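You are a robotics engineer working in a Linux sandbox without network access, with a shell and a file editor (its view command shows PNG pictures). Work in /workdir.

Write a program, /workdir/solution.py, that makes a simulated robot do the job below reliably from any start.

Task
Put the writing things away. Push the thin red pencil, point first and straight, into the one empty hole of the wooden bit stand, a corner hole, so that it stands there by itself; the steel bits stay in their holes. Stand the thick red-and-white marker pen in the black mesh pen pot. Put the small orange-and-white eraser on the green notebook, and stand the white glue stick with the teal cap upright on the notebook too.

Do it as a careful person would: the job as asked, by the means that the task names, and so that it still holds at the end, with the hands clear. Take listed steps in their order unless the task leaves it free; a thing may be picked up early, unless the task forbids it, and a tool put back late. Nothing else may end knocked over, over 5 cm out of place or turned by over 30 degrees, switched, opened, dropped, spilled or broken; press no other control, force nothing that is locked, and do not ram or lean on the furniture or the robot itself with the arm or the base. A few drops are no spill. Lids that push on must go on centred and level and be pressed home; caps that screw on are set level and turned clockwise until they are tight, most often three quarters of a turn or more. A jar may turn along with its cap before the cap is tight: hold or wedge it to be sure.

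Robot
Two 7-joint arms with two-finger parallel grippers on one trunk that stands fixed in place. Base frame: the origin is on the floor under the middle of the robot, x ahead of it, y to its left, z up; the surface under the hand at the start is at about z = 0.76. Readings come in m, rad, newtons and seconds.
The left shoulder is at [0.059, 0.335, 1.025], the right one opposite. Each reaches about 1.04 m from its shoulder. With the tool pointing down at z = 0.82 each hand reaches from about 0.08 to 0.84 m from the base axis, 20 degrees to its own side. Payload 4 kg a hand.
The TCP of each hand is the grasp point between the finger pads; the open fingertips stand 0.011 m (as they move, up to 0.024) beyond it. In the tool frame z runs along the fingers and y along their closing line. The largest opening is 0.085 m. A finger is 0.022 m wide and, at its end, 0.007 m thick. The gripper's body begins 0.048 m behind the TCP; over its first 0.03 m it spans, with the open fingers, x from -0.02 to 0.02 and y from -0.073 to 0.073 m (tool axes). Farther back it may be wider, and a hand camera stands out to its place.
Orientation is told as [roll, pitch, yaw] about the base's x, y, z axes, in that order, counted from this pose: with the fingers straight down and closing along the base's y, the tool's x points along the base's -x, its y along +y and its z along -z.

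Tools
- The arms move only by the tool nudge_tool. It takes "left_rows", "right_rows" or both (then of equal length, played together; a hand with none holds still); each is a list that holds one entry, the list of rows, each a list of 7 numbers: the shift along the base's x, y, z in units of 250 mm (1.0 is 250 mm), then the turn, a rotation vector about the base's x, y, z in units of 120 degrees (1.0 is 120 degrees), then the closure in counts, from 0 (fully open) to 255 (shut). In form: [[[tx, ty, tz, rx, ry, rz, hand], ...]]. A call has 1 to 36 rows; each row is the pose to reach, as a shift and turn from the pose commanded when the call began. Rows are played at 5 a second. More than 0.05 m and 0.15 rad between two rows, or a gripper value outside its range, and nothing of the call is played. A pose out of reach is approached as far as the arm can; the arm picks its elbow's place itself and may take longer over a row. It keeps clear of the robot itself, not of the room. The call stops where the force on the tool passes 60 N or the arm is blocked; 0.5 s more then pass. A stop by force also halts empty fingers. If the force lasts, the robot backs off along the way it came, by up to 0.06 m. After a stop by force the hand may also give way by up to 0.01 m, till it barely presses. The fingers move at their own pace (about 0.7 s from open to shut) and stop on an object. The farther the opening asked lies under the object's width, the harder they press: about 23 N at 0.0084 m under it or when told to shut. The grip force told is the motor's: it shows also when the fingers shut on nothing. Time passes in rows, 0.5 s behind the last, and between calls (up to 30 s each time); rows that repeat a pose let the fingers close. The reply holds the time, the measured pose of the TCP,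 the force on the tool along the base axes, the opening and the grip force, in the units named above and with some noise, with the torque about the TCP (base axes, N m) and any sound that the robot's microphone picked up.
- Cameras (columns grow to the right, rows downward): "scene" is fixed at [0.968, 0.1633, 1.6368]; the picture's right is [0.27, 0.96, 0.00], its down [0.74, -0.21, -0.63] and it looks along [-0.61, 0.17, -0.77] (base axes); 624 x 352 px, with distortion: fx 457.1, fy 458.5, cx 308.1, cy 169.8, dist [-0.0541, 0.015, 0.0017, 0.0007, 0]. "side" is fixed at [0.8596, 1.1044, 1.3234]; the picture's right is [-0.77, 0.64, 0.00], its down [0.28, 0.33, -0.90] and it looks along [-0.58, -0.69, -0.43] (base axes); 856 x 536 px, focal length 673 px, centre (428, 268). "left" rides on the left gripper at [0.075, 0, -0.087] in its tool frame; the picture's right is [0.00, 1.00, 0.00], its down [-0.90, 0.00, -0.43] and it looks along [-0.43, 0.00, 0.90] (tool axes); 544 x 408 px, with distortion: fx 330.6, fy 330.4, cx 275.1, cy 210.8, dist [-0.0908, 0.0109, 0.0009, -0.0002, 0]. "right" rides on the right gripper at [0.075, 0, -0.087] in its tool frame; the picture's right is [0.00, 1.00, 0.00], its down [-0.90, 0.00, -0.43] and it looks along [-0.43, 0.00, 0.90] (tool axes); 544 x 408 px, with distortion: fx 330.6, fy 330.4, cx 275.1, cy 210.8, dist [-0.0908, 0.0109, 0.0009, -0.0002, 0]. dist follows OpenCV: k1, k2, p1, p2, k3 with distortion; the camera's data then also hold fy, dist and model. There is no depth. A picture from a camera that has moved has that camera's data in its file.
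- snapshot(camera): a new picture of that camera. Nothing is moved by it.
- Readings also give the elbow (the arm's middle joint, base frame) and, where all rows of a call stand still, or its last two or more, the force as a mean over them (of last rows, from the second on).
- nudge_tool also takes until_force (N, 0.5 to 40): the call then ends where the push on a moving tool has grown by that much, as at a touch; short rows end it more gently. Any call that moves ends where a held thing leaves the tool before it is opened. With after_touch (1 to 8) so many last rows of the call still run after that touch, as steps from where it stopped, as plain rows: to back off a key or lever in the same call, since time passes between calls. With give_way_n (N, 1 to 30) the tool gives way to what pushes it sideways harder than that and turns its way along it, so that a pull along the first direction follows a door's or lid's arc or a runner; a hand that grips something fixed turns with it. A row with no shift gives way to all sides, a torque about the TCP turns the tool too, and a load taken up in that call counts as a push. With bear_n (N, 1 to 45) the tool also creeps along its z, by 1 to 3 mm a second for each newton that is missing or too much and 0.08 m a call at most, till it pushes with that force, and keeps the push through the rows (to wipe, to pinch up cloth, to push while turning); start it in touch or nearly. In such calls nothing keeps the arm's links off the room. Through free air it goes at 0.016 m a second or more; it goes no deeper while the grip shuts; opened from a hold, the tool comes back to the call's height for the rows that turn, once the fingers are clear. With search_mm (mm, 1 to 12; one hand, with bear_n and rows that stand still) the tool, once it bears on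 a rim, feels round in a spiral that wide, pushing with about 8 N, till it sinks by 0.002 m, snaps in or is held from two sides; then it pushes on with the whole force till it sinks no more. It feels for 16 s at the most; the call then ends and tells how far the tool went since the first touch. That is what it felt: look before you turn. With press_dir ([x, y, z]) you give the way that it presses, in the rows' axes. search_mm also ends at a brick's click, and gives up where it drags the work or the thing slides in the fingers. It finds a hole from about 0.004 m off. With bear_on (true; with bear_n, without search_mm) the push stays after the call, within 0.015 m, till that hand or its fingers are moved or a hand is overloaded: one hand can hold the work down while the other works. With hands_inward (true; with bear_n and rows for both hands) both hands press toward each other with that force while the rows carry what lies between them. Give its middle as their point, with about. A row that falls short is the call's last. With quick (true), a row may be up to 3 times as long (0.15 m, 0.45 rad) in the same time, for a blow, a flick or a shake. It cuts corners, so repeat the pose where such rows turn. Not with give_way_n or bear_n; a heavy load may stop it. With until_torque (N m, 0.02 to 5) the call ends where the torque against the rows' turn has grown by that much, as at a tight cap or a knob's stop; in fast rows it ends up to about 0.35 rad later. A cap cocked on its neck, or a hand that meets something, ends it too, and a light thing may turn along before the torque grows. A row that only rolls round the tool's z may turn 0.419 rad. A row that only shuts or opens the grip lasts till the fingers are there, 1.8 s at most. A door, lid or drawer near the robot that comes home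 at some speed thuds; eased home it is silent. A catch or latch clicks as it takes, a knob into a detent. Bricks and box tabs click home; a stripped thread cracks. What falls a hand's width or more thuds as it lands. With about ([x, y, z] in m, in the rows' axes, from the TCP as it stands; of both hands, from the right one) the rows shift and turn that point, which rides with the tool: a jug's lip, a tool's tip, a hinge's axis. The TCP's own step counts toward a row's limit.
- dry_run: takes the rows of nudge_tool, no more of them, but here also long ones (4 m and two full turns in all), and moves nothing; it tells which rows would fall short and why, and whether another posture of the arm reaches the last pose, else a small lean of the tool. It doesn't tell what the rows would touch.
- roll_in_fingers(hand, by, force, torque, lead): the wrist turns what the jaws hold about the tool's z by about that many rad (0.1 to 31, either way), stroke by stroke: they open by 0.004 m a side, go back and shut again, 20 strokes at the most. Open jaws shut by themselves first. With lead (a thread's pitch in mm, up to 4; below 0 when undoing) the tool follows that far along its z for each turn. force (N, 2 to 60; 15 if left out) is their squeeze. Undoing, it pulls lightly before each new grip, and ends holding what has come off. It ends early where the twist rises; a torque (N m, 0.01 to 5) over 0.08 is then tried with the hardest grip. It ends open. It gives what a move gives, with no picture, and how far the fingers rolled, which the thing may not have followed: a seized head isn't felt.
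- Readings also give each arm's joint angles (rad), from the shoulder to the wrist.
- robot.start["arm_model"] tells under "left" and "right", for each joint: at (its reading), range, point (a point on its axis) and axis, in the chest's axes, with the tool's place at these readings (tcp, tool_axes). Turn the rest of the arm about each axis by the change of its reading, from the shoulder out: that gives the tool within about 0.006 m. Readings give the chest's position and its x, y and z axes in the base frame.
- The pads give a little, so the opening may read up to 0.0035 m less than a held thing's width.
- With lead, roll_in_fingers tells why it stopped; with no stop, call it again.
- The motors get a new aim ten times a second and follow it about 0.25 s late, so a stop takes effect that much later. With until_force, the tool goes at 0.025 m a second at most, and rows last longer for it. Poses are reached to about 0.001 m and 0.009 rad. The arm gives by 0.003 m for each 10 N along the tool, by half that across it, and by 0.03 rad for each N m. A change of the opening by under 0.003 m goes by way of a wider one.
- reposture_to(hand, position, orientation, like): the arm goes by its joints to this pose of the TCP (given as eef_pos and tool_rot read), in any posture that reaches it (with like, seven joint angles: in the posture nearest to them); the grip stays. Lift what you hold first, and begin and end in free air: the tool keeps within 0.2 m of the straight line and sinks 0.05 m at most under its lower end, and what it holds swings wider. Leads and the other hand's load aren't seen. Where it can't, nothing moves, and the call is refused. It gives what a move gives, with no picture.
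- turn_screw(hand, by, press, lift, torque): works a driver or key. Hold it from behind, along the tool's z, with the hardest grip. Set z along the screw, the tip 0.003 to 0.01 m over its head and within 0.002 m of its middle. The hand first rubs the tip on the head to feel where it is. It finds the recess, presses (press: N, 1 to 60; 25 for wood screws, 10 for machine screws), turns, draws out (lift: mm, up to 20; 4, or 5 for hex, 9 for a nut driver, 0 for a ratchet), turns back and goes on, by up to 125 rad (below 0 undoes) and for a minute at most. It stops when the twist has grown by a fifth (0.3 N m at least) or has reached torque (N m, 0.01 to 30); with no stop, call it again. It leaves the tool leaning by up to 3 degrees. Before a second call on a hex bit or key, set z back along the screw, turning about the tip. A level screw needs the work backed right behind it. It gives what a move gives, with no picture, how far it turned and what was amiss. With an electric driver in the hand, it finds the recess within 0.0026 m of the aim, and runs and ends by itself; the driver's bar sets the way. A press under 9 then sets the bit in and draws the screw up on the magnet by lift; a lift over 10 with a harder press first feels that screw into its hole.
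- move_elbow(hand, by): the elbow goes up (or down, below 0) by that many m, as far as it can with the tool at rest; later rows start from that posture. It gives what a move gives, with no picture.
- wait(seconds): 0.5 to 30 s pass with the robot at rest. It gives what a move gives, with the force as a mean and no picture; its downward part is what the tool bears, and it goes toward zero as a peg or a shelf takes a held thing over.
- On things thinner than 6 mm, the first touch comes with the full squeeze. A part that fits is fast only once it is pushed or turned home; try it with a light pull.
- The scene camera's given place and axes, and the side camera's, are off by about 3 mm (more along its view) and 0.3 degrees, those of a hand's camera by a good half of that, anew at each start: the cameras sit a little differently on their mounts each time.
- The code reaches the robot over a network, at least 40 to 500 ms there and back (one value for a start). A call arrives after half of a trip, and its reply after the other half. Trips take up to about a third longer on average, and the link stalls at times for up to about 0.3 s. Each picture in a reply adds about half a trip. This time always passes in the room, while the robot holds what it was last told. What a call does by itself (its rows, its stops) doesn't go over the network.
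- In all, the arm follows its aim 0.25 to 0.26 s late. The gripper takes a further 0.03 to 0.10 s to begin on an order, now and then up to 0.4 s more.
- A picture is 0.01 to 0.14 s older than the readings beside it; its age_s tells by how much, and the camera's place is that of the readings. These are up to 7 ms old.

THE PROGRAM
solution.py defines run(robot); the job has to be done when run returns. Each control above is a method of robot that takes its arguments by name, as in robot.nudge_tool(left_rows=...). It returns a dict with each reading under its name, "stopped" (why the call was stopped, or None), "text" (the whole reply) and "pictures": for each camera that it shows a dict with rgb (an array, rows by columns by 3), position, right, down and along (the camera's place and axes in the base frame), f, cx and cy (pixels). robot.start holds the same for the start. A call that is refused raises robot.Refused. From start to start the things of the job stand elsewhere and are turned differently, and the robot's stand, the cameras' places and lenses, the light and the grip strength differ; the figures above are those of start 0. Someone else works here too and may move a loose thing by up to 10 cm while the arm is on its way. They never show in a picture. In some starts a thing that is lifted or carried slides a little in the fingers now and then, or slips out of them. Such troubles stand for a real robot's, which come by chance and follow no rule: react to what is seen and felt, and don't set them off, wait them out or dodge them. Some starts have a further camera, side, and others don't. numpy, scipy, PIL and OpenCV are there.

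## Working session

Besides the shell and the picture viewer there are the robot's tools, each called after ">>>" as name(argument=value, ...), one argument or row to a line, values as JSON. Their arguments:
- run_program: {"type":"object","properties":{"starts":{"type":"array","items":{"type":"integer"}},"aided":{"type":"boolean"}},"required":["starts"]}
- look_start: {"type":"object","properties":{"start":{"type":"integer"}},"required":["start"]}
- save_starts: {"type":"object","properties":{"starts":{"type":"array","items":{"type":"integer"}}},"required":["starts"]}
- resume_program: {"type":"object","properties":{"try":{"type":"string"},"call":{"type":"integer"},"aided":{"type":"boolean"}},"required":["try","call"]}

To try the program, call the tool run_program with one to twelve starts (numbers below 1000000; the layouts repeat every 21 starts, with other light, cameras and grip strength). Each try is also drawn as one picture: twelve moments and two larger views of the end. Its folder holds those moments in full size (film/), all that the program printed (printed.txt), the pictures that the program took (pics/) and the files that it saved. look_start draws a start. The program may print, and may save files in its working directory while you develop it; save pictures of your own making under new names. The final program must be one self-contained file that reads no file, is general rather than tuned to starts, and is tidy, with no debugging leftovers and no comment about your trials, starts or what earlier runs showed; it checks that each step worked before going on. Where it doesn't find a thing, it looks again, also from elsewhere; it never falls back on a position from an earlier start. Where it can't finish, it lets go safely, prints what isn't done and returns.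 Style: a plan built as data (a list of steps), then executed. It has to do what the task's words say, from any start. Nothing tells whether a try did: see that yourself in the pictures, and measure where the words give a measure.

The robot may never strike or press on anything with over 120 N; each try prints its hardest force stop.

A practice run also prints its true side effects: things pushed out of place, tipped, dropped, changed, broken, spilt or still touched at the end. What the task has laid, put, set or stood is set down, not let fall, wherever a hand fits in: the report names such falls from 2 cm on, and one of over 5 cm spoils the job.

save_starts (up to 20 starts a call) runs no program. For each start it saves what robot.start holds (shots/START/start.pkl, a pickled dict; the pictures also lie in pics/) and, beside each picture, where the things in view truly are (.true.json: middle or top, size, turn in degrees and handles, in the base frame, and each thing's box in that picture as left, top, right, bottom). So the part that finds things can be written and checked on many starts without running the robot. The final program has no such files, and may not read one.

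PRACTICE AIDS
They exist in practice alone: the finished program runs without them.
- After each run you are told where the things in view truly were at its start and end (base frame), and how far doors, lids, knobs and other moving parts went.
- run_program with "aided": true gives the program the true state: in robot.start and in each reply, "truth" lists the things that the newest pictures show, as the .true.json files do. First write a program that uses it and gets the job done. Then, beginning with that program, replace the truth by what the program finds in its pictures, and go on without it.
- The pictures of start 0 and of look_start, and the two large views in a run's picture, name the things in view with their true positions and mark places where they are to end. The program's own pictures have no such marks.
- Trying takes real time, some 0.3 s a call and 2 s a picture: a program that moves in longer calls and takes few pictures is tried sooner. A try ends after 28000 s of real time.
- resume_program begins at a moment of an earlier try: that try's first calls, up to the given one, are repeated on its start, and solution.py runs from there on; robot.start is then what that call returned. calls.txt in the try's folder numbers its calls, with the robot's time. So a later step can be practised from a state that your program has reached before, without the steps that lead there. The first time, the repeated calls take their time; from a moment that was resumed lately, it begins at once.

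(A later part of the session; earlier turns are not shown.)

>>> run_program(
  starts=[167,170,172,4,125,54,174,175,176,177,178,179],
  aided=true,
)

```text
start 167: the program ran to its end; ended at 183 s after 112 calls; force stops 0; side effects: none; picture: runs/045_start167/film.png
truly, at the start (base frame, m): pencil middle [0.509, -0.014, 0.764], turned -135.0 degrees; stand hole for the size eight star bit top [0.626, -0.02, 0.77], turned -135.0 degrees; marker pen middle [0.651, 0.127, 0.769], turned -135.0 degrees; pen pot middle [0.446, -0.242, 0.809], turned 59.0 degrees; eraser middle [0.706, 0.245, 0.766], turned 24.0 degrees; notebook middle [0.849, -0.09, 0.766], turned -130.0 degrees; glue stick middle [0.513, -0.059, 0.808], turned -147.0 degrees; small cross bit middle [0.558, -0.088, 0.783], turned -45.0 degrees; narrow flat bit middle [0.576, -0.107, 0.783], turned -45.0 degrees; screw test block middle [0.587, -0.304, 0.77], turned -129.0 degrees; size twenty star bit middle [0.575, -0.071, 0.783], turned -45.0 degrees; four millimetre hex bit middle [0.593, -0.09, 0.783], turned -45.0 degrees; size ten star bit middle [0.609, -0.037, 0.783], turned -45.0 degrees; size fifteen star bit middle [0.592, -0.054, 0.783], turned -45.0 degrees; three millimetre hex bit middle [0.61, -0.073, 0.783], turned -45.0 degrees; bit stand middle [0.601, -0.064, 0.769], turned -135.0 degrees
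truly, at the end (base frame, m): pencil middle [0.628, -0.027, 0.856], turned 88.0 degrees; stand hole for the size eight star bit top [0.628, -0.022, 0.77], turned -136.0 degrees; marker pen middle [0.444, -0.244, 0.831], turned -102.0 degrees; pen pot middle [0.446, -0.242, 0.809], turned 59.0 degrees; eraser middle [0.828, -0.038, 0.779], turned -25.0 degrees; notebook middle [0.849, -0.09, 0.766], turned -130.0 degrees; glue stick middle [0.826, -0.112, 0.821], turned -112.0 degrees; right lamp switch middle [0.571, -1.017, 1.124], turned to 9.0 degrees (shut -9.0, open 9.0); ring light switch middle [0.61, -0.978, 1.124], turned to 9.0 degrees (shut -9.0, open 9.0)
truly, parts that move: right lamp switch turns from -9 (shut) to 9 (open) degrees: 9 at the start, 9 to 9 on the way, 9 at the end; ring light switch turns from -9 (shut) to 9 (open) degrees: 9 at the start, 9 to 9 on the way, 9 at the end

start 170: the program ran to its end; ended at 176 s after 98 calls; force stops 0; side effects: none; picture: runs/045_start170/film.png
truly, at the start (base frame, m): pencil middle [0.544, 0.092, 0.764], turned -135.0 degrees; stand hole for the size eight star bit top [0.661, 0.086, 0.77], turned -135.0 degrees; marker pen middle [0.686, 0.233, 0.769], turned -135.0 degrees; pen pot middle [0.321, -0.083, 0.809], turned 14.0 degrees; eraser middle [0.808, 0.434, 0.766], turned 93.0 degrees; notebook middle [0.859, 0.159, 0.766], turned 45.0 degrees; glue stick middle [0.431, -0.052, 0.808], turned -30.0 degrees
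truly, at the end (base frame, m): pencil middle [0.662, 0.082, 0.856], turned 107.0 degrees; stand hole for the size eight star bit top [0.661, 0.086, 0.77], turned -135.0 degrees; marker pen middle [0.32, -0.083, 0.831], turned -131.0 degrees; pen pot middle [0.321, -0.083, 0.809], turned 14.0 degrees; eraser middle [0.825, 0.195, 0.779], turned 61.0 degrees; notebook middle [0.859, 0.159, 0.766], turned 45.0 degrees; glue stick middle [0.876, 0.145, 0.821], turned 44.0 degrees; right lamp switch middle [0.606, -0.911, 1.124], turned to 9.0 degrees (shut -9.0, open 9.0); ring light switch middle [0.646, -0.872, 1.124], turned to 9.0 degrees (shut -9.0, open 9.0)
truly, parts that move: right lamp switch turns from -9 (shut) to 9 (open) degrees: 9 at the start, 9 to 9 on the way, 9 at the end; ring light switch turns from -9 (shut) to 9 (open) degrees: 9 at the start, 9 to 9 on the way, 9 at the end

start 172: the program ran to its end; ended at 286 s after 160 calls; force stops 0; side effects: none; picture: runs/045_start172/film.png
truly, at the start (base frame, m): pencil middle [0.509, 0.057, 0.764], turned -135.0 degrees; stand hole for the size eight star bit top [0.626, 0.05, 0.77], turned -135.0 degrees; marker pen middle [0.651, 0.198, 0.769], turned -135.0 degrees; pen pot middle [0.414, -0.187, 0.809], turned 49.0 degrees; eraser middle [0.843, 0.456, 0.766], turned -116.0 degrees; notebook middle [0.919, -0.022, 0.766], turned -51.0 degrees; glue stick middle [0.365, -0.133, 0.808], turned -35.0 degrees; small cross bit middle [0.558, -0.018, 0.783], turned -45.0 degrees; narrow flat bit middle [0.576, -0.036, 0.783], turned -45.0 degrees; size twenty star bit middle [0.575, -0.001, 0.783], turned -45.0 degrees
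truly, at the end (base frame, m): pencil middle [0.626, 0.047, 0.856], turned 106.0 degrees; stand hole for the size eight star bit top [0.625, 0.051, 0.77], turned -134.0 degrees; marker pen middle [0.413, -0.185, 0.831], turned -116.0 degrees; pen pot middle [0.414, -0.187, 0.809], turned 49.0 degrees; eraser middle [0.877, -0.053, 0.779], turned 142.0 degrees; notebook middle [0.919, -0.022, 0.766], turned -51.0 degrees; glue stick middle [0.938, -0.009, 0.821], turned 36.0 degrees; right lamp switch middle [0.571, -0.947, 1.124], turned to 9.0 degrees (shut -9.0, open 9.0); ring light switch middle [0.61, -0.907, 1.124], turned to 9.0 degrees (shut -9.0, open 9.0); left lamp switch middle [0.65, -0.868, 1.124], turned to 9.0 degrees (shut -9.0, open 9.0)
truly, parts that move: right lamp switch turns from -9 (shut) to 9 (open) degrees: 9 at the start, 9 to 9 on the way, 9 at the end; ring light switch turns from -9 (shut) to 9 (open) degrees: 9 at the start, 9 to 9 on the way, 9 at the end; left lamp switch turns from -9 (shut) to 9 (open) degrees: 9 at the start, 9 to 9 on the way, 9 at the end
  the eraser slipped out of the fingers
  the glue slipped out of the fingers

start 4: the program ran to its end; ended at 165 s after 106 calls; force stops 0; side effects: none; picture: runs/045_start4/film.png
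truly, at the start (base frame, m): pencil middle [0.509, 0.057, 0.764], turned -135.0 degrees; stand hole for the size eight star bit top [0.626, 0.05, 0.77], turned -135.0 degrees; marker pen middle [0.651, 0.198, 0.769], turned -135.0 degrees; pen pot middle [0.414, -0.187, 0.809], turned 49.0 degrees; eraser middle [0.843, 0.456, 0.766], turned -116.0 degrees; notebook middle [0.919, -0.022, 0.766], turned -51.0 degrees; glue stick middle [0.365, -0.133, 0.808], turned -35.0 degrees; small cross bit middle [0.558, -0.018, 0.783], turned -45.0 degrees; narrow flat bit middle [0.576, -0.036, 0.783], turned -45.0 degrees; size twenty star bit middle [0.575, -0.001, 0.783], turned -45.0 degrees; four millimetre hex bit middle [0.593, -0.019, 0.783], turned -45.0 degrees; right slotted screw middle [0.564, -0.261, 0.777], turned -129.0 degrees; screw test block middle [0.587, -0.233, 0.77], turned -129.0 degrees; size fifteen star bit middle [0.592, 0.016, 0.783], turned -45.0 degrees; three millimetre hex bit middle [0.61, -0.002, 0.783], turned -45.0 degrees; bit stand middle [0.601, 0.007, 0.769], turned -135.0 degrees
truly, at the end (base frame, m): pencil middle [0.629, 0.044, 0.856], turned 109.0 degrees; stand hole for the size eight star bit top [0.628, 0.047, 0.77], turned -137.0 degrees; marker pen middle [0.41, -0.186, 0.831], turned -118.0 degrees; pen pot middle [0.414, -0.187, 0.809], turned 49.0 degrees; eraser middle [0.862, -0.037, 0.779], turned 161.0 degrees; notebook middle [0.919, -0.022, 0.766], turned -51.0 degrees; glue stick middle [0.918, 0.013, 0.821], turned -14.0 degrees; right lamp switch middle [0.571, -0.947, 1.124], turned to 9.0 degrees (shut -9.0, open 9.0); ring light switch middle [0.61, -0.907, 1.124], turned to 9.0 degrees (shut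 -9.0, open 9.0); left lamp switch middle [0.65, -0.868, 1.124], turned to 9.0 degrees (shut -9.0, open 9.0)
truly, parts that move: right lamp switch turns from -9 (shut) to 9 (open) degrees: 9 at the start, 9 to 9 on the way, 9 at the end; ring light switch turns from -9 (shut) to 9 (open) degrees: 9 at the start, 9 to 9 on the way, 9 at the end; left lamp switch turns from -9 (shut) to 9 (open) degrees: 9 at the start, 9 to 9 on the way, 9 at the end

start 125: the program ran to its end; ended at 170 s after 132 calls; force stops 0; side effects: none; picture: runs/045_start125/film.png
truly, at the start (base frame, m): pencil middle [0.509, -0.014, 0.764], turned -135.0 degrees; stand hole for the size eight star bit top [0.626, -0.021, 0.77], turned -135.0 degrees; marker pen middle [0.651, 0.127, 0.769], turned -135.0 degrees; pen pot middle [0.445, -0.242, 0.809], turned 59.0 degrees; eraser middle [0.706, 0.245, 0.766], turned 24.0 degrees; notebook middle [0.849, -0.091, 0.766], turned -130.0 degrees; glue stick middle [0.513, -0.059, 0.808], turned -147.0 degrees; right slotted screw middle [0.564, -0.332, 0.777], turned -129.0 degrees; left slotted screw middle [0.579, -0.313, 0.777], turned -129.0 degrees; right cross screw middle [0.594, -0.295, 0.777], turned -129.0 degrees; left cross screw middle [0.61, -0.276, 0.777], turned -129.0 degrees; screw test block middle [0.587, -0.304, 0.77], turned -129.0 degrees; narrow flat bit middle [0.576, -0.107, 0.783], turned -45.0 degrees; small cross bit middle [0.558, -0.088, 0.783], turned -45.0 degrees; four millimetre hex bit middle [0.593, -0.09, 0.783], turned -45.0 degrees; magnetic bit handle middle [0.678, -0.233, 0.771], turned -44.0 degrees
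truly, at the end (base frame, m): pencil middle [0.628, -0.026, 0.856], turned 108.0 degrees; stand hole for the size eight star bit top [0.627, -0.022, 0.77], turned -136.0 degrees; marker pen middle [0.446, -0.258, 0.829], turned -81.0 degrees; pen pot middle [0.446, -0.243, 0.809], turned 59.0 degrees; eraser middle [0.81, -0.059, 0.779], turned -39.0 degrees; notebook middle [0.849, -0.091, 0.766], turned -130.0 degrees; glue stick middle [0.848, -0.133, 0.821], turned -101.0 degrees; right lamp switch middle [0.571, -1.018, 1.124], turned to 9.0 degrees (shut -9.0, open 9.0); ring light switch middle [0.61, -0.978, 1.124], turned to 9.0 degrees (shut -9.0, open 9.0)
truly, parts that move: right lamp switch turns from -9 (shut) to 9 (open) degrees: 9 at the start, 9 to 9 on the way, 9 at the end; ring light switch turns from -9 (shut) to 9 (open) degrees: 9 at the start, 9 to 9 on the way, 9 at the end
  the marker slipped out of the fingers over the pot
  the eraser slipped out of the fingers

start 54: the program ran to its end; ended at 318 s after 249 calls; force stops 0; side effects: eraser tipped; picture: runs/045_start54/film.png
truly, at the start (base frame, m): pencil middle [0.32, 0.45, 0.764], turned -90.0 degrees; stand hole for the size eight star bit top [0.407, 0.528, 0.77], turned -90.0 degrees; marker pen middle [0.32, 0.65, 0.769], turned -90.0 degrees; pen pot middle [0.33, 0.221, 0.809], turned 152.0 degrees; eraser middle [0.355, 0.925, 0.766], turned -94.0 degrees; notebook middle [0.676, 0.694, 0.766], turned 113.0 degrees; glue stick middle [0.441, 0.154, 0.808], turned 51.0 degrees; small cross bit middle [0.407, 0.432, 0.783], turned 0.0 degrees; size twenty star bit middle [0.407, 0.456, 0.783], turned 0.0 degrees; size fifteen star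 bit middle [0.407, 0.48, 0.783], turned 0.0 degrees; narrow flat bit middle [0.433, 0.432, 0.783], turned 0.0 degrees; four millimetre hex bit middle [0.433, 0.456, 0.783], turned 0.0 degrees; size ten star bit middle [0.407, 0.504, 0.783], turned 0.0 degrees; three millimetre hex bit middle [0.433, 0.48, 0.783], turned 0.0 degrees; bit stand middle [0.42, 0.48, 0.769], turned -90.0 degrees; two and a half millimetre hex bit middle [0.433, 0.504, 0.783], turned 0.0 degrees
truly, at the end (base frame, m): pencil middle [0.404, 0.531, 0.856], turned -45.0 degrees; stand hole for the size eight star bit top [0.407, 0.528, 0.77], turned -90.0 degrees; marker pen middle [0.334, 0.221, 0.831], turned -110.0 degrees; pen pot middle [0.33, 0.221, 0.809], turned 152.0 degrees; eraser middle [0.384, 0.886, 0.771], turned -93.0 degrees; notebook middle [0.676, 0.694, 0.766], turned 113.0 degrees; glue stick middle [0.635, 0.675, 0.821], turned 169.0 degrees
truly, parts that move: left lamp switch turns from -9 (shut) to 9 (open) degrees: 9 at the start, 9 to 9 on the way, 9 at the end
  the pencil slipped out of the fingers
  the eraser slipped out of the fingers
  the eraser is nowhere to be seen
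  the eraser is nowhere to be seen
  the eraser is nowhere to be seen
NOT DONE: put the eraser on the notebook

start 174: the program ran to its end; ended at 522 s after 431 calls; force stops 0; side effects: none; picture: runs/045_start174/film.png
truly, at the start (base frame, m): pencil middle [0.37, 0.4, 0.764], turned -90.0 degrees; stand hole for the size eight star bit top [0.457, 0.478, 0.77], turned -90.0 degrees; marker pen middle [0.37, 0.6, 0.769], turned -90.0 degrees; pen pot middle [0.483, 0.148, 0.809], turned 71.0 degrees; eraser middle [0.519, 0.877, 0.766], turned 43.0 degrees; notebook middle [0.654, 0.596, 0.766], turned -86.0 degrees; glue stick middle [0.438, 0.255, 0.808], turned 176.0 degrees; two millimetre hex bit middle [0.483, 0.478, 0.783], turned 0.0 degrees; size ten star bit middle [0.457, 0.454, 0.783], turned 0.0 degrees; two and a half millimetre hex bit middle [0.483, 0.454, 0.783], turned 0.0 degrees; size fifteen star bit middle [0.457, 0.43, 0.783], turned 0.0 degrees; three millimetre hex bit middle [0.483, 0.43, 0.783], turned 0.0 degrees; four millimetre hex bit middle [0.483, 0.406, 0.783], turned 0.0 degrees; size twenty star bit middle [0.457, 0.406, 0.783], turned 0.0 degrees; bit stand middle [0.47, 0.43, 0.769], turned -90.0 degrees; small cross bit middle [0.457, 0.382, 0.783], turned 0.0 degrees
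truly, at the end (base frame, m): pencil middle [0.511, 0.42, 0.779], turned 139.0 degrees; stand hole for the size eight star bit top [0.457, 0.478, 0.77], turned -90.0 degrees; marker pen middle [0.484, 0.152, 0.831], turned -88.0 degrees; pen pot middle [0.483, 0.148, 0.809], turned 71.0 degrees; eraser middle [0.603, 0.589, 0.779], turned -10.0 degrees; notebook middle [0.654, 0.596, 0.766], turned -86.0 degrees; glue stick middle [0.679, 0.591, 0.821], turned -119.0 degrees; four millimetre hex bit middle [0.483, 0.406, 0.783], turned 0.0 degrees; three millimetre hex bit middle [0.483, 0.43, 0.783], turned -2.0 degrees; two and a half millimetre hex bit middle [0.483, 0.454, 0.783], turned -1.0 degrees; size fifteen star bit middle [0.457, 0.43, 0.783], turned 0.0 degrees; size twenty star bit middle [0.457, 0.406, 0.783], turned -1.0 degrees; narrow flat bit middle [0.483, 0.382, 0.783], turned 0.0 degrees; size ten star bit middle [0.457, 0.454, 0.783], turned -1.0 degrees; two millimetre hex bit middle [0.483, 0.478, 0.783], turned 0.0 degrees; small cross bit middle [0.457, 0.382, 0.783], turned 0.0 degrees
  the pencil slipped out of the fingers
  the pencil slipped out of the fingers
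  the pencil doesn't meet the stand where it should
  the pencil doesn't meet the stand where it should
  the pencil doesn't meet the stand where it should
  the pencil doesn't meet the stand where it should
  the pencil doesn't stay where it was seen
  the pencil doesn't meet the stand where it should
  the pencil doesn't meet the stand where it should
  the pencil doesn't meet the stand where it should
  the pencil doesn't meet the stand where it should
  the pencil doesn't meet the stand where it should
  the pencil doesn't meet the stand where it should
  the pencil doesn't meet the stand where it should
  the pencil doesn't stay where it was seen
ABORT

start 175: the program ran to its end; ended at 137 s after 99 calls; force stops 0; side effects: none; picture: runs/045_start175/film.png
truly, at the start (base frame, m): pencil middle [0.544, 0.092, 0.764], turned -135.0 degrees; stand hole for the size eight star bit top [0.661, 0.086, 0.77], turned -135.0 degrees; marker pen middle [0.686, 0.233, 0.769], turned -135.0 degrees; pen pot middle [0.38, -0.02, 0.809], turned -106.0 degrees; eraser middle [0.928, 0.424, 0.766], turned 153.0 degrees; notebook middle [0.9, 0.192, 0.766], turned -37.0 degrees; glue stick middle [0.417, -0.112, 0.808], turned -82.0 degrees; small cross bit middle [0.593, 0.018, 0.783], turned -45.0 degrees; size ten star bit middle [0.644, 0.069, 0.783], turned -45.0 degrees
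truly, at the end (base frame, m): pencil middle [0.662, 0.082, 0.856], turned 101.0 degrees; stand hole for the size eight star bit top [0.662, 0.085, 0.77], turned -135.0 degrees; marker pen middle [0.382, -0.014, 0.831], turned -115.0 degrees; pen pot middle [0.38, -0.02, 0.809], turned -106.0 degrees; eraser middle [0.938, 0.225, 0.779], turned 142.0 degrees; notebook middle [0.9, 0.192, 0.766], turned -37.0 degrees; glue stick middle [0.849, 0.162, 0.821], turned -179.0 degrees
truly, parts that move: right lamp switch turns from -9 (shut) to 9 (open) degrees: 9 at the start, 9 to 9 on the way, 9 at the end; ring light switch turns from -9 (shut) to 9 (open) degrees: 9 at the start, 9 to 9 on the way, 9 at the end

start 176: the program ran to its end; ended at 180 s after 134 calls; force stops 0; side effects: none; picture: runs/045_start176/film.png
truly, at the start (base frame, m): pencil middle [0.544, 0.021, 0.764], turned -135.0 degrees; stand hole for the size eight star bit top [0.661, 0.015, 0.77], turned -135.0 degrees; marker pen middle [0.686, 0.163, 0.769], turned -135.0 degrees; pen pot middle [0.434, -0.247, 0.809], turned 50.0 degrees; eraser middle [0.834, 0.32, 0.766], turned -123.0 degrees; notebook middle [0.909, 0.122, 0.766], turned -32.0 degrees; glue stick middle [0.528, -0.113, 0.808], turned 35.0 degrees; small cross bit middle [0.593, -0.053, 0.783], turned -45.0 degrees; size fifteen star bit middle [0.627, -0.019, 0.783], turned -45.0 degrees; size twenty star bit middle [0.61, -0.036, 0.783], turned -45.0 degrees; size ten star bit middle [0.644, -0.002, 0.783], turned -45.0 degrees
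truly, at the end (base frame, m): pencil middle [0.662, 0.009, 0.856], turned 93.0 degrees; stand hole for the size eight star bit top [0.663, 0.013, 0.77], turned -136.0 degrees; marker pen middle [0.433, -0.248, 0.831], turned -102.0 degrees; pen pot middle [0.434, -0.247, 0.809], turned 50.0 degrees; eraser middle [0.912, 0.178, 0.779], turned -167.0 degrees; notebook middle [0.909, 0.122, 0.766], turned -32.0 degrees; glue stick middle [0.897, 0.1, 0.821], turned 96.0 degrees
  the marker slipped out of the fingers
  the eraser slipped out of the fingers

start 177: the program ran to its end; ended at 159 s after 108 calls; force stops 0; side effects: none; picture: runs/045_start177/film.png
truly, at the start (base frame, m): pencil middle [0.544, 0.092, 0.764], turned -135.0 degrees; stand hole for the size eight star bit top [0.661, 0.086, 0.77], turned -135.0 degrees; marker pen middle [0.686, 0.233, 0.769], turned -135.0 degrees; pen pot middle [0.312, -0.093, 0.809], turned 25.0 degrees; eraser middle [0.792, 0.348, 0.766], turned -107.0 degrees; notebook middle [0.897, 0.198, 0.766], turned -125.0 degrees; glue stick middle [0.487, -0.126, 0.808], turned -2.0 degrees; small cross bit middle [0.593, 0.018, 0.783], turned -45.0 degrees; screw test block middle [0.622, -0.198, 0.77], turned -129.0 degrees; narrow flat bit middle [0.612, -0.001, 0.783], turned -45.0 degrees; size twenty star bit middle [0.61, 0.035, 0.783], turned -45.0 degrees; four millimetre hex bit middle [0.629, 0.016, 0.783], turned -45.0 degrees; size fifteen star bit middle [0.627, 0.052, 0.783], turned -45.0 degrees; three millimetre hex bit middle [0.646, 0.033, 0.783], turned -45.0 degrees; magnetic bit handle middle [0.713, -0.126, 0.771], turned -44.0 degrees; bit stand middle [0.636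, 0.043, 0.769], turned -135.0 degrees
truly, at the end (base frame, m): pencil middle [0.663, 0.08, 0.856], turned 104.0 degrees; stand hole for the size eight star bit top [0.663, 0.084, 0.77], turned -136.0 degrees; marker pen middle [0.306, -0.094, 0.831], turned -132.0 degrees; pen pot middle [0.312, -0.093, 0.809], turned 25.0 degrees; eraser middle [0.851, 0.222, 0.779], turned -138.0 degrees; notebook middle [0.897, 0.198, 0.766], turned -125.0 degrees; glue stick middle [0.907, 0.182, 0.821], turned -40.0 degrees; right lamp switch middle [0.606, -0.911, 1.124], turned to 9.0 degrees (shut -9.0, open 9.0); ring light switch middle [0.646, -0.872, 1.124], turned to 9.0 degrees (shut -9.0, open 9.0)
truly, parts that move: right lamp switch turns from -9 (shut) to 9 (open) degrees: 9 at the start, 9 to 9 on the way, 9 at the end; ring light switch turns from -9 (shut) to 9 (open) degrees: 9 at the start, 9 to 9 on the way, 9 at the end

start 178: the program ran to its end; ended at 340 s after 201 calls; force stops 0; side effects: glue stick tipped; glue stick on the floor; picture: runs/045_start178/film.png
truly, at the start (base frame, m): pencil middle [0.52, -0.15, 0.764], turned -90.0 degrees; stand hole for the size eight star bit top [0.607, -0.072, 0.77], turned -90.0 degrees; marker pen middle [0.52, 0.05, 0.769], turned -90.0 degrees; pen pot middle [0.476, -0.353, 0.809], turned -156.0 degrees; eraser middle [0.654, 0.412, 0.766], turned 15.0 degrees; notebook middle [0.797, 0.076, 0.766], turned 80.0 degrees; glue stick middle [0.519, -0.44, 0.808], turned 6.0 degrees; small cross bit middle [0.607, -0.168, 0.783], turned 0.0 degrees; size twenty star bit middle [0.607, -0.144, 0.783], turned 0.0 degrees; size fifteen star bit middle [0.607, -0.12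, 0.783], turned 0.0 degrees; narrow flat bit middle [0.633, -0.168, 0.783], turned 0.0 degrees; four millimetre hex bit middle [0.633, -0.144, 0.783], turned 0.0 degrees; size ten star bit middle [0.607, -0.096, 0.783], turned 0.0 degrees; three millimetre hex bit middle [0.633, -0.12, 0.783], turned 0.0 degrees; bit stand middle [0.62, -0.12, 0.769], turned -90.0 degrees; two and a half millimetre hex bit middle [0.633, -0.096, 0.783], turned 0.0 degrees
truly, at the end (base frame, m): pencil middle [0.613, -0.075, 0.856], turned 157.0 degrees; stand hole for the size eight star bit top [0.609, -0.072, 0.77], turned -91.0 degrees; marker pen middle [0.474, -0.351, 0.831], turned -73.0 degrees; pen pot middle [0.476, -0.353, 0.809], turned -156.0 degrees; eraser middle [0.751, 0.089, 0.779], turned -40.0 degrees; notebook middle [0.797, 0.076, 0.766], turned 80.0 degrees; glue stick middle [0.774, -0.454, 0.013], turned 85.0 degrees
  the glue slipped out of the fingers
  the glue slipped out of the fingers
  the glue is nowhere to be seen
  the glue is nowhere to be seen
  the glue is nowhere to be seen
NOT DONE: stand the glue stick on the notebook

start 179: the program ran to its end; ended at 187 s after 100 calls; force stops 0; side effects: none; picture: runs/045_start179/film.png
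truly, at the start (base frame, m): pencil middle [0.42, 0.4, 0.764], turned -90.0 degrees; stand hole for the size eight star bit top [0.507, 0.478, 0.77], turned -90.0 degrees; marker pen middle [0.42, 0.6, 0.769], turned -90.0 degrees; pen pot middle [0.497, 0.101, 0.809], turned 36.0 degrees; eraser middle [0.429, 0.833, 0.766], turned -17.0 degrees; notebook middle [0.703, 0.67, 0.766], turned -87.0 degrees; glue stick middle [0.469, 0.259, 0.808], turned 85.0 degrees; two millimetre hex bit middle [0.533, 0.478, 0.783], turned 0.0 degrees; size ten star bit middle [0.507, 0.454, 0.783], turned 0.0 degrees; two and a half millimetre hex bit middle [0.533, 0.454, 0.783], turned 0.0 degrees; size fifteen star bit middle [0.507, 0.43, 0.783], turned 0.0 degrees; three millimetre hex bit middle [0.533, 0.43, 0.783], turned 0.0 degrees; size twenty star bit middle [0.507, 0.406, 0.783], turned 0.0 degrees; bit stand middle [0.52, 0.43, 0.769], turned -90.0 degrees; four millimetre hex bit middle [0.533, 0.406, 0.783], turned 0.0 degrees; small cross bit middle [0.507, 0.382, 0.783], turned 0.0 degrees
truly, at the end (base frame, m): pencil middle [0.503, 0.481, 0.856], turned -35.0 degrees; stand hole for the size eight star bit top [0.507, 0.478, 0.77], turned -90.0 degrees; marker pen middle [0.5, 0.101, 0.831], turned -109.0 degrees; pen pot middle [0.497, 0.101, 0.809], turned 36.0 degrees; eraser middle [0.648, 0.664, 0.779], turned -42.0 degrees; notebook middle [0.703, 0.67, 0.766], turned -87.0 degrees; glue stick middle [0.724, 0.667, 0.821], turned 162.0 degrees
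```

```bash
cd /workdir; grep -n -B12 -A22 "eraser slipped" runs/045_start54/log.txt | grep -v "best_route\|paint_ends" | cut -c1-190; echo ======; grep -n -B7 -A12 "glue slipped" runs/045_start178/log.txt | grep -v "paint_ends" | cut -c1-190
```

```text
153-    see eraser 1.00 [0.355 0.924] err [-0 -1 0] -1.2
154-    best_grip left [0.35 0.92 0.79 1.48 0.30] w0.022 cost 5.4 cpu 0.3
156-#87 t125.9 nudge l n6 p[0.3554 0.9216 0.8091] y85 t17 w0.0476 f[-0.3 -0.8 0.0] q[-0.4 1.3 0.6 0.7 -0.9]
157-#88 snap left
158-    see eraser 0.95 [0.355 0.924] err [-0 -1 0] -1.6
159-    best_grip left [0.35 0.92 0.79 1.47 0.30] w0.022 cost 5.4 cpu 0.3
160-#89 t128.5 nudge l n6 uf p[0.3545 0.9216 0.7876] y84 t17 w0.0476 f[-0.3 -0.4 -0.2] q[-0.3 1.3 0.6 0.7 -0.9]
161-#90 t129.8 nudge l n1 p[0.3541 0.9218 0.7891] y84 t17 w0.022 f[0.0 0.7 0.3] q[-0.4 1.3 0.6 0.7 -0.9]
162-#91 t131.2 nudge l n4 p[0.3547 0.9208 0.8288] y84 t17 w0.022 f[-0.6 0.3 -0.2] q[-0.4 1.3 0.6 0.8 -0.8]
164-#93 t133.9 nudge l n12 p[0.4957 0.7516 0.9560] y46 t18 w0.0 f[1.8 -2.8 1.5] q[-0.7 1.4 0.6 0.9 -0.5] STOP stopped in row 8 (left hand): the held thing left the tool; the commanded pose i
165:>>>   the eraser slipped out of the fingers
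166-#94 t135.1 nudge l n1 p[0.4920 0.7553 0.9528] y46 t17 w0.0302 f[-0.1 -0.2 0.3] q[-0.7 1.4 0.6 0.9 -0.5]
167-#95 t136.8 nudge l n5 p[0.4921 0.7552 1.0232] y46 t17 w0.0302 f[0.6 0.1 -0.4] q[-0.7 1.3 0.5 1.1 -0.4]
168-#96 snap left
169-      TRUTH eraser [0.355 0.925 0.766] -> [0.384 0.886 0.771] yaw -94.0->-93.0 tilt 90 z [0.76, 0.782]
170-    see eraser 0.78 [0.385 0.887] err [1 1 -5] 0.6
171-    best_grip left [0.38 0.88 0.79 1.53 0.30] w0.022 cost 5.2 cpu 0.4
173-#98 t140.5 nudge l n9 p[0.3824 0.8299 0.9221] y88 t12 w0.0478 f[0.9 0.9 0.7] q[-0.5 1.3 0.5 1.0 -0.9]
174-#99 snap left
175-    LOST eraser 0.73 shows 1.00 err [4 -1 -5] -0.0
176-#100 snap left
177-#101 snap scene
178-#102 snap side
180-#104 t144.5 nudge l n9 p[0.3465 0.8476 1.0841] y45 t12 w0.0478 f[-0.2 -0.2 -0.7] q[-0.7 1.0 0.4 1.4 0.0]
181-#105 snap left
183-#107 t148.8 nudge l n15 p[0.4020 0.3287 1.0806] y-30 t11 w0.0478 f[0.6 0.4 0.3] q[-1.3 1.8 -0.3 1.3 0.9]
184-#108 snap left
186-#110 t153.7 nudge l n12 p[0.4005 0.7233 1.0810] y30 t12 w0.0478 f[0.6 0.0 -0.9] q[-0.5 1.3 0.2 1.3 0.2]
187-#111 snap left
======
162-    best_route to [0.75 -0.01 1.01 0.87 0.70] cost 3.7 cpu 0.3
163-#94 t178.5 nudge r n16 p[0.7503 -0.0120 1.0062] y50 t40 w0.0242 f[-0.3 0.3 -0.5] q[0.3 1.1 -0.8 0.8 1.0] heard=thud
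164-#95 snap right
165-      TRUTH glue [0.519 -0.440 0.808] -> [0.730 -0.050 0.785] yaw 6.0->-5.0 tilt 74 z [0.76, 0.81]
166-    see notebook 0.85 [0.798 0.080] err [1 4 0] -1.8
167-    best_route to [0.82 0.07 0.90 0.84 0.70] cost 1.0 cpu 0.3
168-#97 t181.1 nudge r n7 p[0.7503 -0.0124 1.0055] y50 t40 w0.0003 f[-1.1 -0.5 -1.8] q[0.3 1.1 -0.8 0.8 1.0] STOP stopped in row 1 (right hand): the held thing left the tool; the commanded p
169:>>>   the glue slipped out of the fingers
170-#98 t182.7 nudge r n1 p[0.7504 -0.0122 1.0057] y50 t40 w0.0299 f[-0.2 -0.1 0.1] q[0.3 1.1 -0.8 0.8 1.0]
171-#99 t184.6 nudge r n5 p[0.7502 -0.0119 1.0755] y50 t40 w0.0299 f[-0.3 0.0 -0.9] q[0.4 1.0 -0.8 1.0 0.9]
172-#100 snap right
173-      TRUTH glue [0.730 -0.050 0.785] -> [0.673 -0.030 0.773] yaw -5.0->169.0 tilt 90 z [0.757, 0.788]
174-    see glue 0.94 [0.674 -0.030] err [1 -0 -1] 86.4
175-    best_grip right [0.67 -0.06 0.79 1.32 0.79] w0.025 cost 124.2 cpu 0.1
176-    best_route to [0.67 -0.09 0.97 1.57 0.20] cost 1.6 cpu 0.2
177-#102 t189.0 nudge r n10 p[0.6744 -0.0860 0.9733] y90 t12 w0.0299 f[-0.2 -0.2 -0.7] q[0.4 0.7 -0.5 1.5 1.4]
178-#103 snap right
179-    see glue 0.98 [0.673 -0.030] err [-0 0 -1] 89.0
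180-    best_grip right [0.67 -0.06 0.79 1.36 0.79] w0.025 cost 124.2 cpu 0.1
181-    best_grip right [0.68 -0.01 0.78 1.36 0.00] w0.025 cost 6.9 cpu 0.1
--
203-    best_grip right [0.53 -0.42 0.79 -2.09 0.79] w0.025 cost 123.4 cpu 0.1
204-    best_grip right [0.52 -0.41 0.79 -1.57 0.79] w0.025 cost 123.5 cpu 0.1
205-    best_grip right [0.50 -0.42 0.79 -1.05 0.79] w0.025 cost 125.0 cpu 0.1
206-    best_grip left [0.49 -0.43 0.79 -0.52 0.79] w0.025 cost 126.7 cpu 0.1
207-    best_route to [0.50 -0.44 0.83 -3.14 -0.00] cost 39.4 cpu 0.3
208-#114 t212.4 nudge r n22 p[0.6383 -0.3448 1.0657] y-40 t-12 w0.0248 f[-0.7 0.2 0.5] q[0.7 0.5 -0.7 2.0 -0.5]
209-#115 t214.8 nudge r n21 p[0.6242 -0.4432 1.0944] y-84 t-14 w0.0 f[-0.5 -1.0 0.1] q[0.7 0.6 -0.7 2.0 -1.0] STOP stopped in row 8 (right hand): the held thing left the tool; the commanded 
210:>>>   the glue slipped out of the fingers
211-#116 t216.4 nudge r n1 p[0.6245 -0.4427 1.0937] y-84 t-14 w0.0302 f[0.7 -0.3 1.1] q[0.7 0.6 -0.7 2.0 -1.0]
212-#117 snap right
213-      TRUTH glue [0.673 -0.030 0.773] -> [0.779 -0.402 0.013] yaw 169.0->-95.0 tilt 90 z [-0.003, 0.028]
214-#118 snap scene
215-      TRUTH glue [0.779 -0.402 0.013] -> [0.775 -0.438 0.013] yaw -95.0->85.0 tilt 90 z [-0.001, 0.026]
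216-#119 snap side
217-    best_route to [0.62 -0.45 1.08 -1.57 0.00] cost 0.4 cpu 0.2
218-#121 t221.0 nudge r n5 p[0.6250 -0.4517 1.0845] y-90 t-0 w0.0302 f[-0.4 -0.2 -0.3] q[0.8 0.8 -0.5 1.8 -1.1]
219-#122 snap right
220-      TRUTH glue [0.775 -0.438 0.013] -> [0.774 -0.454 0.013] yaw 85.0->85.0 tilt 90 z [-0.002, 0.027]
221-    best_route to [0.43 0.23 1.08 -1.83 -0.20] cost 5.7 cpu 0.2
222-#124 t227.0 nudge r n19 p[0.4293 0.2304 1.0751] y-105 t-11 w0.0302 f[-0.9 -0.7 -0.8] q[0.8 0.6 -0.7 1.7 -2.6]
```

```bash
cd /workdir && grep -v "best_route\|paint_ends\|snap" runs/045_start174/log.txt | cut -c1-200 | sed -n 12,100p
```

```text
    see stand 0.71 [0.472 0.430] err [2 -0 0] 0.0
    emptiness [0.65 0.39 0.24 0.16] true 0 cpu 0.0
    best_grip left [0.37 0.45 0.79 -1.56 0.79] w0.0076 cost 7.1 cpu 0.1
#7 t14.8 nudge l n18 p[0.4473 0.4584 0.9302] y21 t22 w0.0336 f[0.2 0.3 -1.0] q[-0.4 2.2 0.3 0.4 -0.3]
#8 t18.9 nudge l n17 p[0.3677 0.5236 0.8716] y-90 t40 w0.0336 f[-0.4 -0.3 -0.4] q[-1.3 1.6 0.5 1.4 1.8]
    see pencil 0.93 [0.369 0.401] err [-1 1 -0] 0.4
    best_grip left [0.37 0.44 0.79 -1.56 0.79] w0.0076 cost 7.1 cpu 0.0
#11 t21.2 nudge l n5 p[0.3692 0.4439 0.8035] y-90 t45 w0.0336 f[0.2 -1.0 0.3] q[-1.2 1.8 0.5 1.1 1.7]
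      TRUTH pencil [0.370 0.400 0.764] -> [0.367 0.315 0.764] yaw -90.0->-90.0 tilt 0 z [0.76, 0.768]
    see pencil 0.88 [0.365 0.316] err [-2 1 -0] -0.4
    best_grip left [0.37 0.36 0.79 -1.58 0.79] w0.0076 cost 6.8 cpu 0.0
#14 t23.4 nudge l n5 p[0.3663 0.4402 0.8729] y-90 t40 w0.0336 f[0.7 -0.9 -0.8] q[-1.3 1.8 0.4 1.2 1.6]
    see pencil 0.93 [0.365 0.316] err [-2 1 -0] 0.2
    best_grip left [0.37 0.36 0.79 -1.57 0.79] w0.0076 cost 6.8 cpu 0.1
#17 t25.9 nudge l n6 p[0.3668 0.3596 0.8046] y-90 t45 w0.0336 f[0.8 -0.1 -0.1] q[-1.2 2.0 0.5 0.9 1.6]
    see pencil 0.94 [0.366 0.316] err [-1 1 -0] -0.4
    best_grip left [0.37 0.36 0.79 -1.58 0.79] w0.0076 cost 6.8 cpu 0.1
#19 t29.0 nudge l n10 uf p[0.3646 0.3571 0.7839] y-91 t45 w0.0336 f[0.3 0.2 0.5] q[-1.2 2.0 0.6 0.9 1.6] STOP stopped in row 10 (left hand): the force on the tool changed by as much as was asked; the 
#20 t30.2 nudge l n1 p[0.3643 0.3574 0.7847] y-91 t45 w0.0077 f[-0.3 0.0 2.9] q[-1.2 2.0 0.6 0.9 1.6]
#22 t31.8 nudge l n4 p[0.3651 0.3577 0.8230] y-91 t45 w0.0 f[0.5 0.2 -0.3] q[-1.2 2.0 0.5 0.9 1.6]
>>>   the pencil slipped out of the fingers
#23 t32.9 nudge l n1 p[0.3651 0.3575 0.8228] y-91 t45 w0.03 f[0.5 -0.2 -0.1] q[-1.2 2.0 0.5 0.9 1.6]
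#24 t34.5 nudge l n5 p[0.3639 0.3572 0.8938] y-91 t45 w0.03 f[-0.8 -0.1 0.7] q[-1.4 2.0 0.4 1.0 1.5]
      TRUTH pencil [0.365 0.314 0.764] -> [0.365 0.318 0.764] yaw -89.0->-90.0 tilt 0 z [0.76, 0.768]
    see pencil 0.99 [0.364 0.319] err [-1 1 -0] 0.2
    best_grip left [0.36 0.36 0.79 -1.57 0.79] w0.0076 cost 6.7 cpu 0.1
#27 t36.9 nudge l n5 p[0.3634 0.4417 0.8706] y-90 t40 w0.034 f[-0.7 0.3 0.4] q[-1.3 1.8 0.4 1.2 1.6]
    see pencil 0.92 [0.366 0.320] err [1 2 -0] 0.2
    best_grip left [0.37 0.36 0.79 -1.57 0.79] w0.0076 cost 6.8 cpu 0.1
#30 t39.2 nudge l n5 p[0.3674 0.3629 0.8052] y-90 t45 w0.034 f[-0.7 -1.3 0.4] q[-1.2 2.0 0.5 0.9 1.6]
    see pencil 0.94 [0.363 0.319] err [-2 1 -0] 0.9
    best_grip left [0.36 0.36 0.79 -1.56 0.79] w0.0076 cost 6.7 cpu 0.1
#32 t42.2 nudge l n10 uf p[0.3601 0.3622 0.7842] y-89 t45 w0.034 f[-0.5 0.3 0.1] q[-1.2 2.0 0.6 0.8 1.6] STOP stopped in row 10 (left hand): the force on the tool changed by as much as was asked; the 
#33 t43.5 nudge l n1 p[0.3607 0.3629 0.7849] y-89 t45 w0.0076 f[0.0 -0.1 2.7] q[-1.2 2.0 0.6 0.8 1.6]
      TRUTH pencil [0.365 0.318 0.764] -> [0.362 0.318 0.764] yaw -90.0->-88.0 tilt 1 z [0.76, 0.768]
#35 t45.0 nudge l n4 p[0.3608 0.3644 0.8239] y-89 t45 w0.0076 f[0.5 0.4 0.0] q[-1.2 2.0 0.5 0.9 1.5]
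#37 t49.1 nudge l n15 p[0.3994 0.4489 0.9836] y4 t-5 w0.0076 f[-0.1 0.4 0.5] q[-0.9 1.8 0.3 1.2 -0.1]
#38 t52.7 nudge l n15 p[0.4769 0.5506 0.9356] y90 t-45 w0.0 f[-0.3 0.3 0.0] q[-0.5 1.1 -0.2 1.6 -0.9]
>>>   the pencil slipped out of the fingers
#39 t53.9 nudge l n1 p[0.4769 0.5506 0.9360] y90 t-45 w0.0301 f[0.7 -0.3 1.0] q[-0.5 1.1 -0.2 1.6 -0.9]
#40 t55.5 nudge l n5 p[0.4770 0.5503 1.0058] y90 t-45 w0.0301 f[-1.6 0.6 0.2] q[-0.5 1.0 -0.2 1.8 -1.0]
      TRUTH pencil [0.362 0.318 0.764] -> [0.518 0.410 0.778] yaw -88.0->136.0 tilt 119 z [0.758, 0.797]
    see pencil 0.85 [0.513 0.401] err [-5 -9 -14] 6.9
    best_grip left [0.55 0.38 0.79 2.49 0.79] w0.0076 cost 5.1 cpu 0.1
#43 t60.0 nudge l n15 p[0.5863 0.3461 0.8991] y142 t26 w0.0341 f[0.0 0.3 -0.4] q[-0.0 1.0 0.2 1.6 -2.6]
    see pencil 0.82 [0.516 0.411] err [-2 1 -14] 2.6
    best_grip left [0.55 0.38 0.79 2.42 0.79] w0.0076 cost 5.0 cpu 0.1
#46 t62.5 nudge l n6 p[0.5483 0.3821 0.8043] y139 t45 w0.0341 f[-0.4 -0.1 0.4] q[0.0 0.9 0.4 1.7 -2.6]
    see pencil 0.76 [0.518 0.408] err [-0 -2 -14] 2.4
    best_grip left [0.55 0.38 0.79 2.42 0.79] w0.0076 cost 4.5 cpu 0.0
#48 t65.6 nudge l n10 uf p[0.5509 0.3788 0.7842] y139 t45 w0.0341 f[0.4 -0.3 0.6] q[0.1 0.9 0.4 1.7 -2.6] STOP stopped in row 10 (left hand): the force on the tool changed by as much as was asked; the
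#49 t66.8 nudge l n1 p[0.5514 0.3785 0.7851] y139 t45 w0.007 f[-1.3 -0.7 2.7] q[0.1 0.9 0.4 1.7 -2.6]
#51 t68.4 nudge l n4 p[0.5514 0.3785 0.8233] y139 t45 w0.0063 f[0.4 -0.2 -0.5] q[0.1 0.9 0.4 1.7 -2.6]
#53 t72.8 nudge l n17 p[0.4761 0.5502 0.9384] y90 t-45 w0.0063 f[1.0 -0.7 0.3] q[-0.5 1.1 -0.2 1.6 -0.9]
      TRUTH pencil [0.517 0.409 0.778] -> [0.476 0.542 0.892] yaw 139.0->89.0 tilt 91 z [0.807, 0.978]
    centre_hole 0.94 shift [-1.8 0.9] err [0.5 0.9] cpu 0.0
    emptiness [0.50] true 0 cpu 0.0
    see stand 0.71 [0.470 0.431] err [0 1 0] 0.0
    WATCH lean [0.09 1.14] tip [0.4775 0.5259 0.7755] centre [0.4776 0.5276 0.8614] true ([0.476, 0.542, 0.892], 89.0, [0.807, 0.978]) hole [0.457, 0.478, 0.77]
#55 t74.7 nudge l n5 p[0.4463 0.4996 0.9482] y90 t-44 w0.0063 f[-0.3 -0.3 -0.3] q[-0.5 1.4 -0.2 1.5 -0.9]
#56 t77.3 nudge l n10 uf p[0.4482 0.4996 0.9297] y90 t-44 w0.0063 f[0.1 0.0 -0.5] q[-0.5 1.4 -0.2 1.5 -0.9]
      TRUTH pencil [0.476 0.542 0.892] -> [0.448 0.493 0.884] yaw 89.0->90.0 tilt 91 z [0.798, 0.969]
    WATCH lean [0.17 -0.19] tip [0.4495 0.4791 0.7663] centre [0.4497 0.4788 0.8523] true ([0.448, 0.493, 0.884], 90.0, [0.798, 0.969]) hole [0.457, 0.478, 0.77]
>>>   the pencil doesn't meet the stand where it should
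#58 t79.1 nudge l n5 p[0.4479 0.4972 0.9998] y90 t-43 w0.0063 f[-0.5 -0.2 0.5] q[-0.6 1.3 -0.3 1.6 -1.0]
      TRUTH pencil [0.448 0.493 0.884] -> [0.448 0.490 0.954] yaw 90.0->90.0 tilt 92 z [0.868, 1.039]
    see stand 0.77 [0.470 0.430] err [-0 0 0] -0.0
#61 t82.5 nudge l n11 p[0.5422 0.3774 0.9089] y90 t12 w0.0063 f[0.0 -0.8 0.4] q[-0.3 1.6 0.4 1.1 -1.9]
      TRUTH pencil [0.448 0.490 0.954] -> [0.542 0.411 0.876] yaw 90.0->90.0 tilt 98 z [0.836, 0.917]
    see stand 0.98 [0.470 0.432] err [-0 2 0] 0.4
    see stand 0.81 [0.472 0.430] err [2 -0 0] 0.1
    emptiness [0.57 0.18 0.18 0.14] true 0 cpu 0.0
#64 t85.9 nudge l n10 p[0.4750 0.5470 0.9692] y90 t-44 w0.0063 f[-0.4 0.7 0.0] q[-0.6 1.1 -0.2 1.7 -1.0]
      TRUTH pencil [0.542 0.411 0.876] -> [0.474 0.539 0.923] yaw 90.0->92.0 tilt 91 z [0.837, 1.008]
    centre_hole 0.91 shift [-1.8 0.9] err [0.0 0.5] cpu 0.0
    emptiness [0.50] true 0 cpu 0.0
    see stand 0.81 [0.470 0.431] err [0 1 0] 0.1
    WATCH lean [0.44 0.20] tip [0.4751 0.5254 0.8059] centre [0.4758 0.5257 0.8919] true ([0.474, 0.539, 0.923], 92.0, [0.837, 1.008]) hole [0.457, 0.478, 0.77]
#66 t87.5 nudge l n4 p[0.4450 0.5008 0.9692] y90 t-44 w0.0063 f[0.0 -0.1 0.1] q[-0.6 1.4 -0.2 1.5 -0.9]
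#67 t90.9 nudge l n14 uf p[0.4467 0.4991 0.9321] y90 t-44 w0.0063 f[0.6 -0.1 0.1] q[-0.6 1.4 -0.2 1.5 -0.9]
      TRUTH pencil [0.474 0.539 0.923] -> [0.447 0.492 0.886] yaw 92.0->91.0 tilt 91 z [0.8, 0.971]
    WATCH lean [0.39 -0.10] tip [0.4471 0.4783 0.7687] centre [0.4477 0.4782 0.8547] true ([0.447, 0.492, 0.886], 91.0, [0.8, 0.971]) hole [0.457, 0.478, 0.77]
>>>   the pencil doesn't meet the stand where it should
#69 t92.7 nudge l n5 p[0.4482 0.4997 1.0018] y90 t-44 w0.0063 f[0.2 -0.3 0.3] q[-0.6 1.3 -0.2 1.6 -1.0]
#71 t97.1 nudge l n17 p[0.5491 0.3768 0.8258] y139 t46 w0.0063 f[0.0 -0.3 -0.4] q[-0.1 0.9 0.5 1.8 -2.7]
#72 t100.7 nudge l n20 uf p[0.5499 0.3783 0.7906] y138 t47 w0.0063 f[1.0 -0.6 0.3] q[-0.1 0.9 0.5 1.8 -2.7] STOP stopped in row 15 (left hand): the force on the tool changed by as much as was asked; t
    see pencil 1.00 [0.493 0.431] err [46 -61 -116] 47.8
#73 t101.7 nudge l n1 p[0.5492 0.3773 0.7905] y138 t47 w0.0269 f[0.7 0.4 0.6] q[-0.1 0.9 0.5 1.8 -2.7]
#74 t103.1 nudge l n4 p[0.5495 0.3775 0.8215] y139 t46 w0.0269 f[-0.5 0.7 0.0] q[-0.1 0.9 0.5 1.8 -2.7]
```

```bash
cd /workdir && cat dev/mont.py; python3 dev/mont.py m 045_start174:41 045_start174:44 045_start174:47 045_start174:50 045_start174:54 045_start174:57 045_start54:96 045_start54:99 045_start178:103; grep -v "paint_ends\|snap" runs/045_start178/log.txt | cut -c1-170 | sed -n '/#102 /,/#115 /p'
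```

```text
# mont.py out RUN:n RUN:n ...  -> montage of the snapshots that follow/equal call n
import sys,glob,pickle,cv2,numpy as np
ims=[]
for a in sys.argv[2:]:
    run,n=a.split(':'); fs=[f for f in sorted(glob.glob(f'/workdir/runs/{run}/v*.pkl')) if int(f[-7:-4])>=int(n)]
    d=pickle.load(open(fs[0],'rb')); im=cv2.imdecode(d['picture']['rgb'],1)[...,::-1]
    im=cv2.resize(np.ascontiguousarray(im),(544,408)); cv2.putText(im,run[4:]+':'+fs[0][-7:-4],(5,18),0,0.55,(0,255,255),1); ims.append(im)
k=2 if len(ims) in (2,4) else 3 if len(ims)>1 else 1
while len(ims)%k: ims.append(ims[0]*0)
cv2.imwrite(f'/workdir/view/{sys.argv[1]}.png',np.vstack([np.hstack(ims[i:i+k]) for i in range(0,len(ims),k)]))
#102 t189.0 nudge r n10 p[0.6744 -0.0860 0.9733] y90 t12 w0.0299 f[-0.2 -0.2 -0.7] q[0.4 0.7 -0.5 1.5 1.4]
    see glue 0.98 [0.673 -0.030] err [-0 0 -1] 89.0
    best_grip right [0.67 -0.06 0.79 1.36 0.79] w0.025 cost 124.2 cpu 0.1
    best_grip right [0.68 -0.01 0.78 1.36 0.00] w0.025 cost 6.9 cpu 0.1
    best_route to [0.65 -0.15 0.89 1.36 0.70] cost 1.2 cpu 0.3
#105 t192.9 nudge r n7 p[0.6466 -0.1545 0.8875] y78 t40 w0.0508 f[1.0 0.2 -0.3] q[0.1 1.5 -1.0 1.0 2.0]
    see glue 0.96 [0.671 -0.027] err [-2 3 -1] 91.4
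    best_grip right [0.67 -0.01 0.78 1.40 0.00] w0.025 cost 6.7 cpu 0.1
    best_route to [0.67 -0.01 0.82 1.40 0.00] cost 3.7 cpu 0.3
#108 t198.6 nudge r n16 p[0.6730 -0.0078 0.8223] y80 t-0 w0.0508 f[-0.5 -0.4 0.6] q[0.4 0.6 -0.4 1.4 1.1]
    see glue 0.94 [0.674 -0.031] err [1 -1 -1] 89.0
    best_grip right [0.68 -0.01 0.78 1.36 0.00] w0.025 cost 6.5 cpu 0.1
#110 t202.2 nudge r n9 uf p[0.6782 -0.0128 0.7849] y78 t-0 w0.0508 f[0.2 -0.6 0.6] q[0.5 0.7 -0.4 1.3 1.0]
#111 t203.7 nudge r n1 p[0.6783 -0.0126 0.7854] y78 t0 w0.0248 f[0.0 0.0 -0.1] q[0.5 0.7 -0.4 1.3 1.0]
#112 t205.5 nudge r n4 p[0.6784 -0.0135 0.8262] y78 t0 w0.0248 f[0.1 -0.4 0.2] q[0.5 0.6 -0.4 1.4 1.0]
    best_grip right [0.48 -0.44 0.79 0.00 0.61] w0.025 cost 139.6 cpu 0.1
    best_grip right [0.49 -0.45 0.79 0.52 0.79] w0.025 cost 11.1 cpu 0.1
    best_grip right [0.50 -0.46 0.79 1.05 0.79] w0.025 cost 4.7 cpu 0.1
    best_grip right [0.52 -0.47 0.79 1.57 0.79] w0.025 cost 4.1 cpu 0.1
    best_grip right [0.53 -0.46 0.79 2.09 0.79] w0.025 cost 4.6 cpu 0.1
    best_grip right [0.55 -0.46 0.79 2.62 0.61] w0.025 cost 10.9 cpu 0.1
    best_grip right [0.55 -0.44 0.79 3.14 0.61] w0.025 cost 11.5 cpu 0.1
    best_grip right [0.54 -0.43 0.79 -2.62 0.79] w0.025 cost 19.9 cpu 0.1
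    best_grip right [0.53 -0.42 0.79 -2.09 0.79] w0.025 cost 123.4 cpu 0.1
    best_grip right [0.52 -0.41 0.79 -1.57 0.79] w0.025 cost 123.5 cpu 0.1
    best_grip right [0.50 -0.42 0.79 -1.05 0.79] w0.025 cost 125.0 cpu 0.1
    best_grip left [0.49 -0.43 0.79 -0.52 0.79] w0.025 cost 126.7 cpu 0.1
    best_route to [0.50 -0.44 0.83 -3.14 -0.00] cost 39.4 cpu 0.3
#114 t212.4 nudge r n22 p[0.6383 -0.3448 1.0657] y-40 t-12 w0.0248 f[-0.7 0.2 0.5] q[0.7 0.5 -0.7 2.0 -0.5]
#115 t214.8 nudge r n21 p[0.6242 -0.4432 1.0944] y-84 t-14 w0.0 f[-0.5 -1.0 0.1] q[0.7 0.6 -0.7 2.0 -1.0] STOP stopped in row 8 (right hand): the held thing left the tool
```

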